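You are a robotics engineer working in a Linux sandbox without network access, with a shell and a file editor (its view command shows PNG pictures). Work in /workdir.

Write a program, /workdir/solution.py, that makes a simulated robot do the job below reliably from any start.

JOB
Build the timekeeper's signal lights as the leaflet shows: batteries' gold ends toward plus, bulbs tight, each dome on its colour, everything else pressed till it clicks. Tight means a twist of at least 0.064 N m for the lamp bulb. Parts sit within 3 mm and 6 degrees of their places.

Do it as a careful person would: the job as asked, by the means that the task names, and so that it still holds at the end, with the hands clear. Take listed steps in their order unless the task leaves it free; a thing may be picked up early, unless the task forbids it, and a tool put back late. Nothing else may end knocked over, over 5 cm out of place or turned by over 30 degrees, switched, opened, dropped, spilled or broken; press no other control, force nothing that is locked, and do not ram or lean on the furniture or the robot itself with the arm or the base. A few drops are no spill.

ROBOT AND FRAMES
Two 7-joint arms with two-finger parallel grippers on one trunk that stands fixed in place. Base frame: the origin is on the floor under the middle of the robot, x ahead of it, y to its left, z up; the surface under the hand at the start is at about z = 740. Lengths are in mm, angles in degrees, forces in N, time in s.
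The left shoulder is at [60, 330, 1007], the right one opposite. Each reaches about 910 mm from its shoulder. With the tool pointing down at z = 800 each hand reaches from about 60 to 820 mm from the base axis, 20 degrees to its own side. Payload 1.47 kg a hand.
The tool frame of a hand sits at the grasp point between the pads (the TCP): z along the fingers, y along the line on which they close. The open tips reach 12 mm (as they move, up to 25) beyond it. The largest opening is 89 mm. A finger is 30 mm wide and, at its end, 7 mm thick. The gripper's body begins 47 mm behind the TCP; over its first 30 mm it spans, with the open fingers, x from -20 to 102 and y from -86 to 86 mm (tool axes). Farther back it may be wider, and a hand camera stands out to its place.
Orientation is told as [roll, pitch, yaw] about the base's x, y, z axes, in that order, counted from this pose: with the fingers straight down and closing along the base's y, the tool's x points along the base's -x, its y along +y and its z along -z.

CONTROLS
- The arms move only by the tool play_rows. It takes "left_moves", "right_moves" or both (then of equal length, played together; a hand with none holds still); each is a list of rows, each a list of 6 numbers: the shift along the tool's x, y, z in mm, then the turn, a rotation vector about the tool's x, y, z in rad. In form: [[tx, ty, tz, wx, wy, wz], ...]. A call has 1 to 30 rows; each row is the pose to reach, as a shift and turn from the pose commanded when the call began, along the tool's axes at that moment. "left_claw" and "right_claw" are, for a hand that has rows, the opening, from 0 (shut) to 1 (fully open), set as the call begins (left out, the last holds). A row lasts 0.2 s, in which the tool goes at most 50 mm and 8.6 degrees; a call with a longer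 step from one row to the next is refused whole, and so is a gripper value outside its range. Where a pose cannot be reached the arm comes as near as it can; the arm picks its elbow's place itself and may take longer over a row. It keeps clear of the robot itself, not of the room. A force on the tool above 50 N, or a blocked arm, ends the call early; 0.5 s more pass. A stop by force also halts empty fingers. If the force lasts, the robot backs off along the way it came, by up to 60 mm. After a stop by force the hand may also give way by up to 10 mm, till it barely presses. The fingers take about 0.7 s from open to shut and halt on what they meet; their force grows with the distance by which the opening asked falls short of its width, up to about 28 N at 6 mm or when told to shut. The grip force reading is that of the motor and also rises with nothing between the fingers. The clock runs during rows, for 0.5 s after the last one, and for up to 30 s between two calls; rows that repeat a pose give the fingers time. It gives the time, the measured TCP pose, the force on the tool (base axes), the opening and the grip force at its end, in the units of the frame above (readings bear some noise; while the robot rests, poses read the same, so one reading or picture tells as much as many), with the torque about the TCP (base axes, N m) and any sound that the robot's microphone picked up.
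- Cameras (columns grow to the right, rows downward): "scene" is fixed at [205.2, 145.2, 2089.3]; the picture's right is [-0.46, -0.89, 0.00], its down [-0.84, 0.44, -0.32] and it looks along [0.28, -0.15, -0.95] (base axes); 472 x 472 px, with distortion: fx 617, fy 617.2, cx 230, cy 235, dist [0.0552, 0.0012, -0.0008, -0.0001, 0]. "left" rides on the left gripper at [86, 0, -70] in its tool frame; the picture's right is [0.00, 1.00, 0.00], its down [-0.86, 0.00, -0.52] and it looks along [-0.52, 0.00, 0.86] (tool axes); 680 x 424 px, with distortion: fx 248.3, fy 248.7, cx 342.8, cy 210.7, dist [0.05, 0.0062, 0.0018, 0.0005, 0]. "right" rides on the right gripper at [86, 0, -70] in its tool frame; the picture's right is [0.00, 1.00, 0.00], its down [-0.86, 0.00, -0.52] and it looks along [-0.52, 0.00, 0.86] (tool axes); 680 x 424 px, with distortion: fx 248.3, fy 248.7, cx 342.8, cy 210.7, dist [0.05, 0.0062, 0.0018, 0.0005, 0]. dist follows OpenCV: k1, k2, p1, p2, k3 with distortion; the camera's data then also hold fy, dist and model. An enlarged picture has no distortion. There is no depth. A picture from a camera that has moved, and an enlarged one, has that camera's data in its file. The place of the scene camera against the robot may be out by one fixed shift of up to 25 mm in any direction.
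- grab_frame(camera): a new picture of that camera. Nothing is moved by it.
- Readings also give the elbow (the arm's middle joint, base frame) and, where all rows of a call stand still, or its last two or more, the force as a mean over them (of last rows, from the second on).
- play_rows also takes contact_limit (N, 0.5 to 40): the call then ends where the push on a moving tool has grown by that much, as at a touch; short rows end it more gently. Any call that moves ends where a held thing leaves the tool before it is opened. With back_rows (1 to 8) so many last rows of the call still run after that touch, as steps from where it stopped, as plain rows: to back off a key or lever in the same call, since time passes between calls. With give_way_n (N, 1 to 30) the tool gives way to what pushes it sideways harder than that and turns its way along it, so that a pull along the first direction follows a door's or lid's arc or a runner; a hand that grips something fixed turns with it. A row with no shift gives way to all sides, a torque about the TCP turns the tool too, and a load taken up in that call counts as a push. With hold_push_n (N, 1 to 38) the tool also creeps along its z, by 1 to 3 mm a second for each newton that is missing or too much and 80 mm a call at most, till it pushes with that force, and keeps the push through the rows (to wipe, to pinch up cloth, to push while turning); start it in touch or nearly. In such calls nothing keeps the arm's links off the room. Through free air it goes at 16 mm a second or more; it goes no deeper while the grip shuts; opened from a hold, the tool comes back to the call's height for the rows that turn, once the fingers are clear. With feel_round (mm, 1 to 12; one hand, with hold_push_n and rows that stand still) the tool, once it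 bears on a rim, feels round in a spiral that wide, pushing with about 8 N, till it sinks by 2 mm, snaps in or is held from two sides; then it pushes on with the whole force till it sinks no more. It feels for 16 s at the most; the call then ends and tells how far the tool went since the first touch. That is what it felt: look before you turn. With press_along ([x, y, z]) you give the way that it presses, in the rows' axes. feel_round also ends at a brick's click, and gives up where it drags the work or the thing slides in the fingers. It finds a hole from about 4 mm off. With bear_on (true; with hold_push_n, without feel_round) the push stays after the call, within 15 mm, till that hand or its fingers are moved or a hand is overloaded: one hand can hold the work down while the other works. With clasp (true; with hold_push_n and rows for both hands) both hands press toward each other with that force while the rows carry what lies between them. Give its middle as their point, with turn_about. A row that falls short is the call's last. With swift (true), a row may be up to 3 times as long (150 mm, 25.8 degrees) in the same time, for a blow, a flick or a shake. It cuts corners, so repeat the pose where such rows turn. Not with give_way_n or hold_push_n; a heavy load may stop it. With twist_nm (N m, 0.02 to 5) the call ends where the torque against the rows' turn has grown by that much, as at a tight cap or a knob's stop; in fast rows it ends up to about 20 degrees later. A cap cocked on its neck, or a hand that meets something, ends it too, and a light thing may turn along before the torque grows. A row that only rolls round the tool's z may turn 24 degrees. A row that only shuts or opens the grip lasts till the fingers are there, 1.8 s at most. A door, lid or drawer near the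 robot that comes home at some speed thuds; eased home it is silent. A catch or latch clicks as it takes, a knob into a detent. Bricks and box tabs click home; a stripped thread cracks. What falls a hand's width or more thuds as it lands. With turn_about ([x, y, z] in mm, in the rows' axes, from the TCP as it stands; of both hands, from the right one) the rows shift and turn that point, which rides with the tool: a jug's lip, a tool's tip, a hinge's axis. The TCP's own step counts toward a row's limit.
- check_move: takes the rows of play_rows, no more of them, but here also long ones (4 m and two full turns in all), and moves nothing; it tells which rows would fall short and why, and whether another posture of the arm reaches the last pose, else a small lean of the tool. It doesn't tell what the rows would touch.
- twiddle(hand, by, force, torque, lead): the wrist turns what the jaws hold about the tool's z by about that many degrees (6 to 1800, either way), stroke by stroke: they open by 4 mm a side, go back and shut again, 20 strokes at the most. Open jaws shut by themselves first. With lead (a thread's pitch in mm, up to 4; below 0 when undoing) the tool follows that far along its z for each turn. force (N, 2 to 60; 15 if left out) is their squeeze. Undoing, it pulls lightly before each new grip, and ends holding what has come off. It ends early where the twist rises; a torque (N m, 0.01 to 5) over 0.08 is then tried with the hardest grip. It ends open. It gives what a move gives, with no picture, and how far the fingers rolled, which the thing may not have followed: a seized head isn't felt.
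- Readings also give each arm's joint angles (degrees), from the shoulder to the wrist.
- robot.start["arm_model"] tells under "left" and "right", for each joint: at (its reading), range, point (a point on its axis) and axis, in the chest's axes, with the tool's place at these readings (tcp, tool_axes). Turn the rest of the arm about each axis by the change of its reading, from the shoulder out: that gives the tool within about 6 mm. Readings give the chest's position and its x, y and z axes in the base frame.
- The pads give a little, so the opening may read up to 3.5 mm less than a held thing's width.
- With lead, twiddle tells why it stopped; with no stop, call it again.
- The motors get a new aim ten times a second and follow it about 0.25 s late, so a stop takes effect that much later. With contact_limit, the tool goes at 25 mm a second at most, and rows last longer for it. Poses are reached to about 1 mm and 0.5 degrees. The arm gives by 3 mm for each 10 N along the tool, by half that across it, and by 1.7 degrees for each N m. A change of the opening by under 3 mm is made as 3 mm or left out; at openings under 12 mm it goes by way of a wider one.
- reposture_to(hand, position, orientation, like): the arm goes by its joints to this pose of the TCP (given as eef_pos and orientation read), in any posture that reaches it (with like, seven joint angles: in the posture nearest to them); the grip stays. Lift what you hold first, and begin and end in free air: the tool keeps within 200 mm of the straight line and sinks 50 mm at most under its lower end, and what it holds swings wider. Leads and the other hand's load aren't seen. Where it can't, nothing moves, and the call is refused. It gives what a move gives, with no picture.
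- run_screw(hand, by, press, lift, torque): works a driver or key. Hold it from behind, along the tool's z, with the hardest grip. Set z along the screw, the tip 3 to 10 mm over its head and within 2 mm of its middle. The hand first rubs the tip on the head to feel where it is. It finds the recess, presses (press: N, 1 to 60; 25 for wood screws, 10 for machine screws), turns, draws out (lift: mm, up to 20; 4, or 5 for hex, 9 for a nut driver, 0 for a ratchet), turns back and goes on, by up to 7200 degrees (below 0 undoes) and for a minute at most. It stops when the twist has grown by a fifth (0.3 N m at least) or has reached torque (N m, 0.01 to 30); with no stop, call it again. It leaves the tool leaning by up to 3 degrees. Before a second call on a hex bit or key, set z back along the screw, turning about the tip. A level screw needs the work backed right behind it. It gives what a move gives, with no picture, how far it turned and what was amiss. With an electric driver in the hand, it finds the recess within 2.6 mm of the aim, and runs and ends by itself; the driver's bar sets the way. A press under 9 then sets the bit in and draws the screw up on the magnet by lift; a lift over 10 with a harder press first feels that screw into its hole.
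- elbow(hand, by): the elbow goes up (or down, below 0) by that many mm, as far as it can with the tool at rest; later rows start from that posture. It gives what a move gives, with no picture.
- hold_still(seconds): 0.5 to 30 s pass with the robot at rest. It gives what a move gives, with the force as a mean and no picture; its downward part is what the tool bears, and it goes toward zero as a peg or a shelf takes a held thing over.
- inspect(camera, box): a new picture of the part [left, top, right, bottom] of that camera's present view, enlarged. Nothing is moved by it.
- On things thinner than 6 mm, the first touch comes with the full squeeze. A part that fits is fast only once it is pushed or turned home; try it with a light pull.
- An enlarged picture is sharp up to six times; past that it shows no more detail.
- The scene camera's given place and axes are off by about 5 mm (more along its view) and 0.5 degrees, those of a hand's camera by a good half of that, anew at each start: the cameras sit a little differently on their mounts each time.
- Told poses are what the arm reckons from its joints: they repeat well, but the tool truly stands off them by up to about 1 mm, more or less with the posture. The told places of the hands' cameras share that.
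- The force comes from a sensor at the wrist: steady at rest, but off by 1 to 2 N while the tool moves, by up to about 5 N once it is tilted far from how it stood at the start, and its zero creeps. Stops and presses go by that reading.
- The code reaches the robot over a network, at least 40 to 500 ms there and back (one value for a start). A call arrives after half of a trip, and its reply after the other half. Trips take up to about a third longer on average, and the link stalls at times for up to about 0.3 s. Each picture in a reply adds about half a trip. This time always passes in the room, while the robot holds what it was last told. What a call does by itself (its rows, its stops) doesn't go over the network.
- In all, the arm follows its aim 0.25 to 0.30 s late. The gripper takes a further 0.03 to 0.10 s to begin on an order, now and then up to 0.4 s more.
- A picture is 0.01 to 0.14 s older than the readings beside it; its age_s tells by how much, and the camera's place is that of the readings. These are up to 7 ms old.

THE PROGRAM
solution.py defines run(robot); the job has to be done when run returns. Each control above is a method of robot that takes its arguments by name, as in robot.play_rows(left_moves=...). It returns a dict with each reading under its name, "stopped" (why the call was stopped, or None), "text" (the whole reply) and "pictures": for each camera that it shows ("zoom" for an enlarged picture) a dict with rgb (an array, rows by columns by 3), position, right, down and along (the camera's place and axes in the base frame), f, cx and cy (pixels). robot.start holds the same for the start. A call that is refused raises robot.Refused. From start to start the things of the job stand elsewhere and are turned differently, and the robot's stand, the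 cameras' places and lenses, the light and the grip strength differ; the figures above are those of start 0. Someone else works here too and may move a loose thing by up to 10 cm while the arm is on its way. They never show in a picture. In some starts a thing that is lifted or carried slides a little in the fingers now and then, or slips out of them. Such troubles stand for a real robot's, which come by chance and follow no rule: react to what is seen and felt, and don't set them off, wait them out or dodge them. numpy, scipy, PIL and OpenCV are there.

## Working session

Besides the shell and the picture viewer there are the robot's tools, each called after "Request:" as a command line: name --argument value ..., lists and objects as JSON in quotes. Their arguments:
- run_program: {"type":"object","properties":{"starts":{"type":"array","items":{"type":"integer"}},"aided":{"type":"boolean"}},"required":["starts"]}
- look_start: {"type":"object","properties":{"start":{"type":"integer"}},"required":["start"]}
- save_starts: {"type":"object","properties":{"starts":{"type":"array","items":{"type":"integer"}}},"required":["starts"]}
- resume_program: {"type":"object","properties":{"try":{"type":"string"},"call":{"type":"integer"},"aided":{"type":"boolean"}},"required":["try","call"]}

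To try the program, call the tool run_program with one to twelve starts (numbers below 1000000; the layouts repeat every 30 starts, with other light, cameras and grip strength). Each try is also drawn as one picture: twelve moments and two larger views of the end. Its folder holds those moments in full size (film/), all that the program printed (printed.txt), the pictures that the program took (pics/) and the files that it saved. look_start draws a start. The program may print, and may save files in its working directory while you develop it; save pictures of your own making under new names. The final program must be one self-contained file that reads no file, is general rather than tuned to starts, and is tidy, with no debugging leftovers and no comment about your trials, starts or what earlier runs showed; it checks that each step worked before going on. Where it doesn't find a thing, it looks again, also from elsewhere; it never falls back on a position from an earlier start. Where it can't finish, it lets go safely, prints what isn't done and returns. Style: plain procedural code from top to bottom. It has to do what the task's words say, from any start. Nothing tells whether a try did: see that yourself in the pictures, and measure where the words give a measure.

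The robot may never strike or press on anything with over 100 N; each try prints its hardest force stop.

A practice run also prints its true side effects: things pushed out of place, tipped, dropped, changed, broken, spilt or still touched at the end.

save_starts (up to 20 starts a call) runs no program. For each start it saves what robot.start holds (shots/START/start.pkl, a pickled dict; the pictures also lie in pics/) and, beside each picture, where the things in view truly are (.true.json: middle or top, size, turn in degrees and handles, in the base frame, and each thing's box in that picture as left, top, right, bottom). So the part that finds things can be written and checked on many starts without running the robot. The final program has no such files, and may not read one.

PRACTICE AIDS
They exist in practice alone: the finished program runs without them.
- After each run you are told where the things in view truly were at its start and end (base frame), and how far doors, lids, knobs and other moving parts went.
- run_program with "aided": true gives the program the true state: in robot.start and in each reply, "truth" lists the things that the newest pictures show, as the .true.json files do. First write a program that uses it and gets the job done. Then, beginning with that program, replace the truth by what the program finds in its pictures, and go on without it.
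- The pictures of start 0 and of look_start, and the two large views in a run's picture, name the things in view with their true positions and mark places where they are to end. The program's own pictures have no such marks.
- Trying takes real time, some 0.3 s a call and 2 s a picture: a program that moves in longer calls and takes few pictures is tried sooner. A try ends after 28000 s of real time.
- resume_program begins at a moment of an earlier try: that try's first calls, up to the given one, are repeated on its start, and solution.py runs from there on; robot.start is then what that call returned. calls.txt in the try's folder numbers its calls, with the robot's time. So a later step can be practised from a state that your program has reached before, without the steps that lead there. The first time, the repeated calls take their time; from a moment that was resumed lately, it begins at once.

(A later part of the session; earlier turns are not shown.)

```bash
cd /workdir; sed -n 1440,2000p solution.py
```

```text
def chart_again(kind, colour, attempt):
    """Charts the table anew, from more and more places till all loose parts of that kind show clearly.

    One that does not is taken to lie on the case, if it went missing there or has long been looked for.
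    """
    views, needed = [], [step[:2] for step in open_steps()].count((kind, colour))
    lost_by_case = any(map(is_on_case, loose_parts(kind, colour)))
    for count, (ahead, aside) in enumerate(SURVEYS):
        views += survey(ahead, aside)
        if count >= attempt // 3:
            update_case(views)
            chart_table(views)
            if sum(part["score"] > 0.55 for part in loose_parts(kind, colour)) == needed:
                break
    else:
        if lost_by_case or attempt % 3 == 2 or not loose_parts(kind, colour):
            somewhere = raised(world["case"], DECK + 40)
            world["parts"].append(dict(kind=kind, colour=colour, pose=somewhere, seat=None, score=0))
    world["stale"] = False


def mask_known_parts(view):
    """Marks as hidden what the seated and the held parts cover in a picture."""
    in_sight = [(part["pose"], part) for part in world["parts"] if part["seat"]]
    in_sight += [(compose(view["tool"], pose), part) for part, pose in held.values()]
    for pose, part in in_sight:
        cover = cv2.dilate(silhouette(view, pose, KINDS[part["kind"]]["body"]), np.ones((5, 5)))
        view["unhidden"] = unhidden(view) * (1 - cover)


def update_case(views):
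    """Fits the case to its rings; searches the pictures for it if they are not where they were. Tells how it went."""
    for view in views:
        mask_known_parts(view)
    freedom = 5, 5, 0.5, 0.001, 0.001, 0.7
    pose, on_edge, seen = fit_outline(views, world["case"], RINGS, "ring", freedom, (5, 3, 2, 1.2))
    if on_edge < 0.6 or seen * len(views) < 0.12:
        rough = find_case(views)
        pose, on_edge, seen = fit_case(views, rough, (7, 4, 2.5, 1.5, 1.2)) if rough else (None, 0, 0)
        if on_edge < 0.6 or seen * len(views) < 0.4:
            return False
    set_case(pose)
    return True


def look_at_case(hand):
    rings = place(world["case"], [[x, y, DECK] for x, y in SOCKETS.values()])
    return update_case([picture_of(hand, rings, 40)])


def fit_loose(views, part, pose, reaches):
    """Fits a loose part as it rests or, if that is clearly better, as propped up by what is beside it."""
    fit = fit_part(views, part, pose, (3, 3, 0.3, 0.3, 0.3, 4), reaches=reaches)
    if is_beside_something(part["kind"], pose):
        propped = fit_part(views, part, pose, (3, 3, 4, 6, 6, 4), reaches=reaches)
        if propped[1] > fit[1] + 0.1 and body_points(part["kind"], propped[0])[:, 2].min() > TABLE - 2:
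            return propped
    return fit


def find_again(view, part):
    """The pose of a loose part in a close picture; None if it does not show there."""
    mask_known_parts(view)
    kind, before = part["kind"], part["pose"]
    others = [other["pose"][0] for other in world["parts"] if other is not part]
    found = [seen for seen in sight(view, [(kind, part["colour"])])
             if all(np.linalg.norm(other - seen["pose"][0]) > 15 for other in others)]
    pose, on_edge, in_view = fit_loose([view], part, before, (6, 4, 2.5, 1.5, 1.2))
    if part["score"] > 0.5 and on_edge * in_view > 0.65:
        found.append(dict(pose=pose, score=0.6 * on_edge * in_view))
    if not found:
        return None
    pose = max(found, key=lambda seen: seen["score"] - np.linalg.norm(seen["pose"][0] - before[0]) / 150)["pose"]
    if "hollow" in KINDS[kind] and pose[1][:, 2] @ before[1][:, 2] < -0.7:
        pose = end_for_end(pose)
    return end_for_end(pose) if is_reversed(view, kind, pose) else pose


def locate(part):
    """Takes a close look at a loose part from above or, if it does not show, from aslant. Gives the picture."""
    misses = 0
    for _ in range(5):
        before = part["pose"]
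        hand = go_to_view(before[0], HANDS, 200 + 60 * misses, slants=SLANTS[misses * 3:], part=part)
        view = picture_of(hand, before[0], 55 + 70 * misses + max(KINDS[part["kind"]]["half"]))
        part["pose"] = find_again(view, part) or before
        if part["pose"] is before:
            misses += 1
            if misses > 1:
                break
        elif np.linalg.norm(part["pose"][0] - before[0]) < 30 and abs(part["pose"][1][:, 2] @ before[1][:, 2]) > 0.7:
            part["pose"] = fit_loose([view], part, part["pose"], (3, 2, 1.2))[0]
            return view
    world["mirages"].append(part["pose"][0])
    world["stale"] = True
    raise Setback("the %s is not where it was" % part["kind"])


def is_in_seat(pose, seat):
    off = pose[0] - seat[0]
    return np.linalg.norm(off[:2]) < 4.5 and off[2] < 11 and angle_between(pose[1][:, 2], seat[1][:, 2]) < 14


def locate_on_case(part):
    """Looks for a part on the case from three sides. Gives the last picture."""
    kind, deck, views = part["kind"], place(world["case"], lattice((-130, 130), (-78, 78), [DECK])), []
    for side in (0, 120, 240):
        hand = go_to_view(deck.mean(0) + UP * 15, HANDS, 270, side + np.arange(-40, 41, 20), (24,))
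        set_opening(hand, FULL_OPENING)
        views.append(picture_of(hand, deck, 25))
    update_case([dict(view) for view in views])
    match, part["pose"] = find_fallen(views, kind, part["colour"])
    if match < LEAST_MATCH[kind]:
        world["parts"] = [other for other in world["parts"] if other is not part]
        raise Setback("no loose %s shows on the case" % kind)
    for *sort, spot in open_steps():
        if sort == [kind, part["colour"]] and is_in_seat(part["pose"], seat_pose(kind, spot)):
            part.update(seat=spot, pose=seat_pose(kind, spot), presses=0)
            raise Setback("the %s turns out to be in a seat" % kind)
    return views[-1]


# ---------------------------------------------------------------- taking and placing

# How a held part may have slid: how far down, and by what pitch.
SLIDES = ((0, 0), (4, 0), (8, 0), (13, 0), (-4, 0), (0, -10), (0, 10), (0, -22), (0, 22), (6, -12), (6, 12))


def is_gripping(hand, part):
    return -5 < reading[hand + "_opening"] - width_of(part) < 8


def check_grip(hand):
    if not is_gripping(hand, held[hand][0]):
        raise Setback("the %s has slipped out" % held[hand][0]["kind"])


def part_picture(hand, part, pose, margin=14):
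    corners = lattice((-1, 1), (-1, 1), (-1, 1)) * KINDS[part["kind"]]["half"]
    return picture_of(hand, place(pose, corners), margin)


def close_in(part, plan, top_view):
    """Brings the open fingers over a part and fits the planned grip to a last look. Tells whether it still serves."""
    hand, grip = plan["hand"], compose(invert(part["pose"]), plan["take"])
    set_opening(hand, grip_openings(part)[1] + 6)
    travel(hand, backed_off(plan["take"], 50))
    views = [top_view, part_picture(hand, part, part["pose"])]
    pose, _, _ = fit_loose(views, part, part["pose"], (6, 4, 2.5))
    pose, on_edge, _ = fit_part(views[1:], part, pose, (2, 2, 0.3, 0.3, 0.3, 2), reaches=(4, 2.5, 1.5, 1.2))
    if on_edge < 0.4:
        raise Setback("the %s is not between the fingers" % part["kind"])
    part["pose"] = pose
    if is_reversed(views[1], part["kind"], pose):
        part["pose"] = end_for_end(pose)
        return False
    p, R = plan["take"] = compose(pose, grip)
    spare = room_for_hand(p[None], R[None], grip_openings(part), obstacles(part))
    return np.isfinite(pose_costs(hand, p[None], R[None], spare + 4, 40)[0])


def take(part, plan):
    """Takes a part up with the planned grip."""
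    hand, pose = plan["hand"], plan["take"]
    move(hand, backed_off(pose, 40), opening=grip_openings(part)[1], rest=2)
    stopped = move(hand, pose, step=4, contact_limit=6)
    if not is_at(hand, pose, 2.5 if stopped else 5):
        world["stale"] = True
        raise Setback("the fingers did not get down beside the %s" % part["kind"])
    play(hand, [aim[hand]] * 4, 0)
    if not is_gripping(hand, part):
        raise Setback("the fingers did not close on the %s" % part["kind"])
    pose_in_hand = compose(invert(tool_pose(hand)), part["pose"])
    pose_in_hand[0][1] = 0
    held[hand] = part, pose_in_hand
    move(hand, raised(aim[hand], 50), step=12)
    check_grip(hand)


def fit_in_hand(view, part, pose):
    """A held part's pose and score, trying places farther down and other pitches in case it has slid."""
    view["unhidden"] = cv2.erode(np.ones(view["rgb"].shape[:2], np.float32), np.ones((7, 7)), borderValue=0)
    axes, pose = view["tool"][1], compose(view["tool"], pose)
    down = unit(-axes[2] * [1, 0, 1] + [0, 0, 0.3])
    best, end_on = (-1, None), abs(facing(view, pose)) > 0.9 and part["kind"] != "cover"
    for drop, pitch in SLIDES:
        if pitch and end_on:    # Seen along its axis, a round part's outline tells nothing of its pitch.
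            continue
        doubt = (0.04 + 0.004 * abs(drop)) * (drop != 0) + (0.09 + 0.007 * abs(pitch)) * (pitch != 0)
        freedom = (2, 1, 2, 0.7, 4, 0.7) if pitch else (1.2, 1, 1.2, 0.7, 1, 0.7)
        start = nudged(pose, np.r_[down * drop, 0, pitch, 0], axes)
        found, on_edge, _ = fit_part([view], part, start, freedom, reaches=(3.5, 2.5, 1.5, 1.2), axes=axes,
                                     any_edge=0.12)
        best = max(best, (on_edge - doubt, found), key=lambda fit: fit[0])
    return best[1], best[0]


def look_in_hand(hand):
    """Measures how the held part sits between the fingers."""
    check_grip(hand)
    part, pose = held[hand]
    view = part_picture(hand, part, compose(tool_pose(hand), pose))
    found, score = fit_in_hand(view, part, pose)
    if score < 0.3:
        raise Setback("the %s does not show clearly in the hand" % part["kind"])
    if is_reversed(view, part["kind"], found):
        found = end_for_end(found)
    held[hand] = part, compose(invert(view["tool"]), found)


def tool_for(hand, goal, axes):
    """The tool pose, nearest to these axes, that puts the held part at its goal."""
    part, pose = held[hand]
    carried = axes @ pose[1]
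    if part["kind"] == "cover":
        wanted = goal[1] @ turn(UP, 0 if carried[:, 0] @ goal[1][:, 0] > 0 else 180)
    else:
        wanted = Rotation.align_vectors([goal[1][:, 2]], [carried[:, 2]])[0].as_matrix() @ carried
    return compose((goal[0], wanted), invert(pose))


def measured_tool_for(hand, goal, axes):
    """The same after a look at the held part, provided that the hand still fits there."""
    look_in_hand(hand)
    part, (p, R) = held[hand][0], tool_for(hand, goal, axes)
    room = room_for_hand(p[None] + UP, R[None], grip_openings(part)[:1], obstacles())[0]
    if room < -2.5 or rotation_between(R, axes) > 45:
        raise Setback("the %s sits too badly in the fingers" % part["kind"])
    return p, R


def let_go(hand):
    """Opens the fingers and draws them off upward."""
    part, pose = held.pop(hand)
    part["pose"] = compose(tool_pose(hand), pose)
    play(hand, [raised(aim[hand], 0.3)] * 4, grip_openings(part)[1])
    part["pinched"] = None
    move(hand, backed_off(aim[hand], 45), step=10)


def lay_down(hand, goal, axes):
    part = held[hand][0]
    travel(hand, raised(tool_for(hand, goal, axes), 40))
    pose = measured_tool_for(hand, goal, axes)
    if rotation_between(pose[1], aim[hand][1]) > 10:
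        travel(hand, raised(pose, 40))
    move(hand, raised(pose, 10), step=10)
    move(hand, raised(pose, -4), step=1.2, contact_limit=4)
    let_go(hand)
    part["pose"] = goal


def height_over(hand, goal):
    return (compose(tool_pose(hand), held[hand][1])[0] - goal[0])[2]


def downward(hand):
    return (aim[hand][1].T @ -UP).tolist()


def ease_off(hand):
    """Lets the tool give way till it hardly presses."""
    play(hand, [aim[hand]] * 8, hold_push_n=1.5, give_way_n=2, press_along=downward(hand))


def make_sure_of_case(hand):
    """Finds the case from where the hand is or, if its rings are hidden there, from a better place."""
    if look_at_case(hand):
        return
    back = aim[hand]
    if not look_at_case(go_to_view(place(world["case"], [*SOCKETS["amber"], DECK]), [hand], 240)):
        world["stale"] = True
        raise Setback("the case's rings are not where they were")
    travel(hand, back)


def line_up(hand, spot, axes):
    """Brings the held part over its seat, by pictures of both. Gives the tool's pose with the part seated."""
    kind = held[hand][0]["kind"]
    for find_case_with in (make_sure_of_case, look_at_case):
        find_case_with(hand)
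        p, R = measured_tool_for(hand, seat_pose(kind, spot), axes)
        if np.linalg.norm((p - aim[hand][0])[:2]) > 15 or rotation_between(R, aim[hand][1]) > 10:
            travel_above(hand, (p, R), HOVER[kind] + 45, HOVER[kind])
        move(hand, raised((p, R), HOVER[kind]), step=10, rest=2)
    return p, R


def set_in_seat(hand, spot, axes):
    """Lowers the held part into its seat and lets go once it bears there."""
    part = held[hand][0]
    kind = part["kind"]
    usual, highest = {"battery": (9.5, 11.5), "bulb": (8.5, 10.5)}.get(kind, (3.5, 3.5))
    travel_above(hand, tool_for(hand, seat_pose(kind, spot), axes), HOVER[kind] + 45, HOVER[kind])
    for _ in range(2):
        seated = line_up(hand, spot, axes)
        goal, world["clicks"] = seat_pose(kind, spot), 0
        bears = move(hand, raised(seated, -6), step=(HOVER[kind] + 6) / 24, contact_limit=5)
        check_grip(hand)
        if height_over(hand, goal) > usual and not world["clicks"]:
            play(hand, [aim[hand]] * 5, hold_push_n=12, feel_round=4, press_along=downward(hand))
        if np.linalg.norm(reading[hand + "_ft_force"]) > 4.5:
            ease_off(hand)
        check_grip(hand)
        if world["clicks"] or (bears and height_over(hand, goal) <= highest):
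            let_go(hand)
            part.update(seat=spot, pose=goal, presses=0)
            return
        move(hand, raised(aim[hand], HOVER[kind] + 20 - height_over(hand, goal)), step=10)
    raise Setback("the %s does not go into its seat" % kind)


def stroke(part, point, headings, path):
    """Sets the shut finger tips on a point of a part and takes them along a path, pressing lightly."""
    hand, pose = plan_from_above(point, tip_length(0), [0], part, 45, headings)
    set_opening(hand, 0)
    travel(hand, raised(pose, 50))
    depth = point[2] - body_points(part["kind"], part["pose"])[:, 2].min()
    touches = move(hand, raised(pose, -depth), step=2, contact_limit=3)
    if touches:
        move(hand, raised(aim[hand], -1.2))
        (p, R), level = aim[hand], not path[:, 2].any()
        options = dict(contact_limit=8) if level else dict(hold_push_n=4, press_along=downward(hand))
        play(hand, [(p + shift, R) for shift in path], **options)
    move(hand, raised(aim[hand], 45), step=5)
    set_opening(hand, 60)
    if not touches:
        world["stale"] = True
        raise Setback("the %s is not under the finger tips" % part["kind"])


def topple(part):
    """Tips a cover that lies on its side over its lower edge, best onto its open side. Tells whether there was room."""
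    (p, R), (_, half_width, half_height) = part["pose"], KINDS["cover"]["half"]
    for way in np.outer((-1, 1), unit(R[:, 2] * [1, 1, 0])):
        flat = raised((p + way * (half_width + half_height), turn(np.cross(UP, way), 90) @ R), half_height - half_width)
        rim = place(flat, lattice(np.linspace(-1, 1, 9), (-1, 0, 1), (-1, 1)) * KINDS["cover"]["half"])
        if distance_to(rim, obstacles(part), 0).min() > 3:
            arc = turn(np.cross(UP, way), np.linspace(0, 60, 20)) @ UP - UP
            stroke(part, p + UP * half_width + way * half_height, heading_of(way) + np.array([90, -90]),
                   arc * 2 * half_width)
            part["pose"] = flat
            return True
    return False


def drag_clear(part):
    """Drags or rolls a part toward more room."""
    body = body_points(part["kind"], part["pose"])
    top = body[body[:, 2] > body[:, 2].max() - 0.6].mean(0)
    ways = turn(UP, np.arange(0, 360, 15))[:, :, 0]
    merit = sum(np.minimum(distance_to(body + ways[:, None] * far, obstacles(part), 0).min(1), 25)
                for far in (10, 20, 30))
    merit -= 0.25 * np.ptp(body @ ways.T, axis=0) + 0.6 * np.min(strains(top + ways * 30), 0)
    way = ways[merit.argmax()]
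    rolls = part["kind"] != "cover" and abs(part["pose"][1][2, 2]) < 0.7
    length = 25 + 0.8 * np.ptp(body[:, 2]) if rolls else 32
    stroke(part, top, heading_of(way) + np.array([0, 180, 30, -30, 150, 210]), np.linspace(0 * way, length * way, 30))
    part["pose"] = part["pose"][0] + way * 28, part["pose"][1]


def pluck(part):
    """Pinches a part that no proper grip fits and puts it aside. Tells whether the fingers got hold of it."""
    for lean, (point, heading, width) in itertools.product((20, 50), pinches(part)):
        try:
            hand, pose = plan_from_above(point, tip_length(width), (width + 9,), part, lean, (heading, heading + 180))
        except Setback:
            continue
        if abs(pose[1][2, 1]) > 0.52:
            continue
        set_opening(hand, width + 9)
        travel(hand, backed_off(pose, 50))
        move(hand, pose, step=3, contact_limit=5)
        if is_at(hand, pose, 4):
            play(hand, [aim[hand]] * 4, 0)
        grip = compose(invert(tool_pose(hand)), part["pose"])
        move(hand, raised(aim[hand], 50), step=8)
        if not 15 < reading[hand + "_opening"] < width + 5:
            set_opening(hand, 60)
            return False
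        held[hand], part["pinched"] = (part, grip), reading[hand + "_opening"]
        put_aside(hand)
        return True
    return False


def make_grippable(part):
    """Tips a part over, or else plucks and drags it by turns."""
    world.update(misses=0, nudges=world["nudges"] + 1)
    on_its_side = part["kind"] == "cover" and abs(part["pose"][1][2, 1]) > 0.9 and not is_on_case(part)
    if not (on_its_side and topple(part)) and not (world["nudges"] % 2 and pluck(part)):
        drag_clear(part)


def find_grip(part, seat, relays):
    """Finds a part and brings a hand over it. Gives the plan, or None if no grip serves as the part lies."""
    top_view = locate_on_case(part) if is_on_case(part) else locate(part)
    world["misses"] += 1
    for _ in range(3 if world["misses"] <= 3 else 0):
        plan = plan_transfer(part, seat, relays)
        if not np.isfinite(plan["cost"]):
            break
        if close_in(part, plan, top_view):
            return plan
    return None


def bring(kind, colour, spot):
    """Takes a loose part of that kind to its seat, by way of the table if it needs another grip."""
    parts = loose_parts(kind, colour)
    if not parts:
        world["stale"] = True
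        raise Setback("no loose %s is to be seen" % kind)
    part = max(parts, key=is_on_case)
    if len(parts) > 1 and not is_on_case(part):
        part = min(parts, key=lambda part: (part["score"] < 0.55, plan_transfer(part, seat_pose(kind, spot))["cost"]))
    for relays in range(4):
        plan = find_grip(part, seat_pose(kind, spot), relays)
        if plan is None:
            make_grippable(part)
            continue
        take(part, plan)
        world["misses"] = 0
        if plan["to_seat"]:
            set_in_seat(plan["hand"], spot, plan["give"][1])
            return part
        lay_down(plan["hand"], plan["goal"], plan["give"][1])
    raise Setback("no grip takes the %s to its seat" % kind)


# ---------------------------------------------------------------- fastening

def shows_in_seat(hand, part):
    look_at_case(hand)
    seat = part["pose"]
    view = part_picture(hand, part, seat)
    if part["kind"] == "dome":
        ring = silhouette(view, seat, [lathe((-33.5, 34))])
        view["unhidden"] = unhidden(view) * (1 - ring)
    pose, on_edge, _ = fit_part([view], part, raised(seat, 2), (3, 3, 2, 2, 2, 2))
    return on_edge > 0.48 and is_in_seat(pose, seat)


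def check_in_seat(hand, part):
    """Looks whether a part stands in its seat, and once more from elsewhere before it counts as loose again."""
    if shows_in_seat(hand, part):
        return
    if not shows_in_seat(go_to_view(part["pose"][0], part=part), part):
        part["seat"], world["stale"] = None, True
    raise Setback("the %s did not show in its seat" % part["kind"])


def press_home(part):
    """Presses on a part's top with the shut finger tips, till it clicks."""
    height = KINDS[part["kind"]]["half"][1 if part["kind"] == "battery" else 2]
    hand, pose = plan_from_above(raised(part["pose"], height)[0], tip_length(0), [0], part, 16)
    set_opening(hand, 70)
    travel(hand, raised(pose, 50))
    check_in_seat(hand, part)
    pose = raised(part["pose"], height)[0] - pose[1][:, 2] * tip_length(0), pose[1]
    move(hand, raised(pose, 16), opening=0, step=8, rest=3)
    move(hand, raised(pose, -3), step=1.6, contact_limit=5)
    for force in (15, 27, 38, 38):
        if not world["clicks"]:
            play(hand, [aim[hand]] * 9, hold_push_n=force, give_way_n=2, press_along=downward(hand))
    ease_off(hand)
    move(hand, raised(aim[hand], 40), step=10)
    aim[hand] = tool_pose(hand)
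    if not world["clicks"]:
        part["presses"] += 1
        if part["presses"] > 2:
            part["seat"] = None     # It is to be taken up and set in anew.
        raise Setback("the %s did not click" % part["kind"])


def holds_twist(hand):
    """Grips the bulb and turns it on slowly. Tells whether the twist rose well past what counts as tight."""
    p, R = aim[hand]
    play(hand, [(p, R)] * 4, 0)
    stopped = play(hand, [(p, R @ turn(UP, angle)) for angle in np.arange(0.5, 12.1, 0.5)], twist_nm=0.09)
    gripped = 24 < reading[hand + "_opening"] < 31
    play(hand, [aim[hand]] * 4, 42)
    return bool(stopped) and gripped


def screw_tight(part):
    """Grips the standing bulb from above and turns it till the twist is well past what counts as tight."""
    height = KINDS["bulb"]["grip"] + 13
    hand, pose = plan_from_above(raised(part["pose"], height)[0], 0, (28, 42), part, 4)
    set_opening(hand, 60)
    travel(hand, raised(pose, 50))
    check_in_seat(hand, part)
    pose = raised(part["pose"], height)[0], pose[1]
    move(hand, raised(pose, 30), opening=40, step=10, rest=2)
    if move(hand, pose, step=4, contact_limit=6):
        raise Setback("the fingers met something beside the bulb")
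    tight = False
    for _ in range(3):
        if not tight:
            reply = call("twiddle", hand=hand, by=900, force=15, torque=0.08, lead=2.5)
            aim[hand] = tool_pose(hand)
            tight = "torque asked" in str(reply["stopped"]) and holds_twist(hand)
    move(hand, raised(aim[hand], 45), step=10)
    if not tight:
        raise Setback("the bulb did not come tight")


def recover():
    """After a setback: puts down what is still held and lifts the hand clear."""
    hand = link["working"]
    if hand is None:
        return
    aim[hand] = tool_pose(hand)
    if hand in held and not is_gripping(hand, held[hand][0]):
        part, pose = held.pop(hand)
        part["pose"], world["stale"] = compose(aim[hand], pose), True
    if hand not in held and reading[hand + "_finger_force"] > 5 and reading[hand + "_opening"] > 5:
        set_opening(hand, min(reading[hand + "_opening"] + 12, FULL_OPENING))
    move(hand, raised(aim[hand], max(10, 900 - aim[hand][0][2])), step=12)
    if hand in held:
        put_aside(hand)


def place_aside(hand):
    """A free place for the held part, as near to a way that it rests as the grip allows: its pose and the tool's."""
    part, pose = held[hand]
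    goals = [resting(spot, heading, rest) for spot in free_spots(part) for rest in KINDS[part["kind"]]["rests"]
             for heading in range(0, 360, 45)]
    if not goals:
        return None
    tools = [compose((goal[0], goal[1] @ turn(UP, roll)), invert(pose)) for goal in goals for roll in rolls_of(part)]
    p, R = (np.array(x) for x in zip(*tools))
    drop = np.maximum(1 - room_for_hand(p, R, grip_openings(part), []), 0)
    p += UP * drop[:, None]
    lean = angle_between(R[:, :, 2], -UP)
    spare = np.where(lean < 80, room_for_hand(p, R, grip_openings(part), obstacles()), -1)
    costs = pose_costs(hand, p, R, spare) + 0.4 * lean + 40 * np.abs(R[:, 2, 1]) + 4 * drop
    best = costs.argmin()
    return (goals[best // len(rolls_of(part))], (p[best], R[best])) if np.isfinite(costs[best]) else None


def set_down(hand, depth):
    """Lowers the held part till it bears, that far at the most, and lets go."""
    move(hand, raised(aim[hand], -depth), step=2.3, contact_limit=4)
    let_go(hand)


def put_aside(hand):
    """Lays the held part gently on a free place or, failing that, right below the hand."""
    part, aside = held[hand][0], place_aside(hand)
    if aside:
        travel(hand, raised(aside[1], 40))
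        set_down(hand, 55)
        part["pose"] = aside[0]
    else:
        set_down(hand, aim[hand][0][2] - TABLE)
        world["stale"] = True
```

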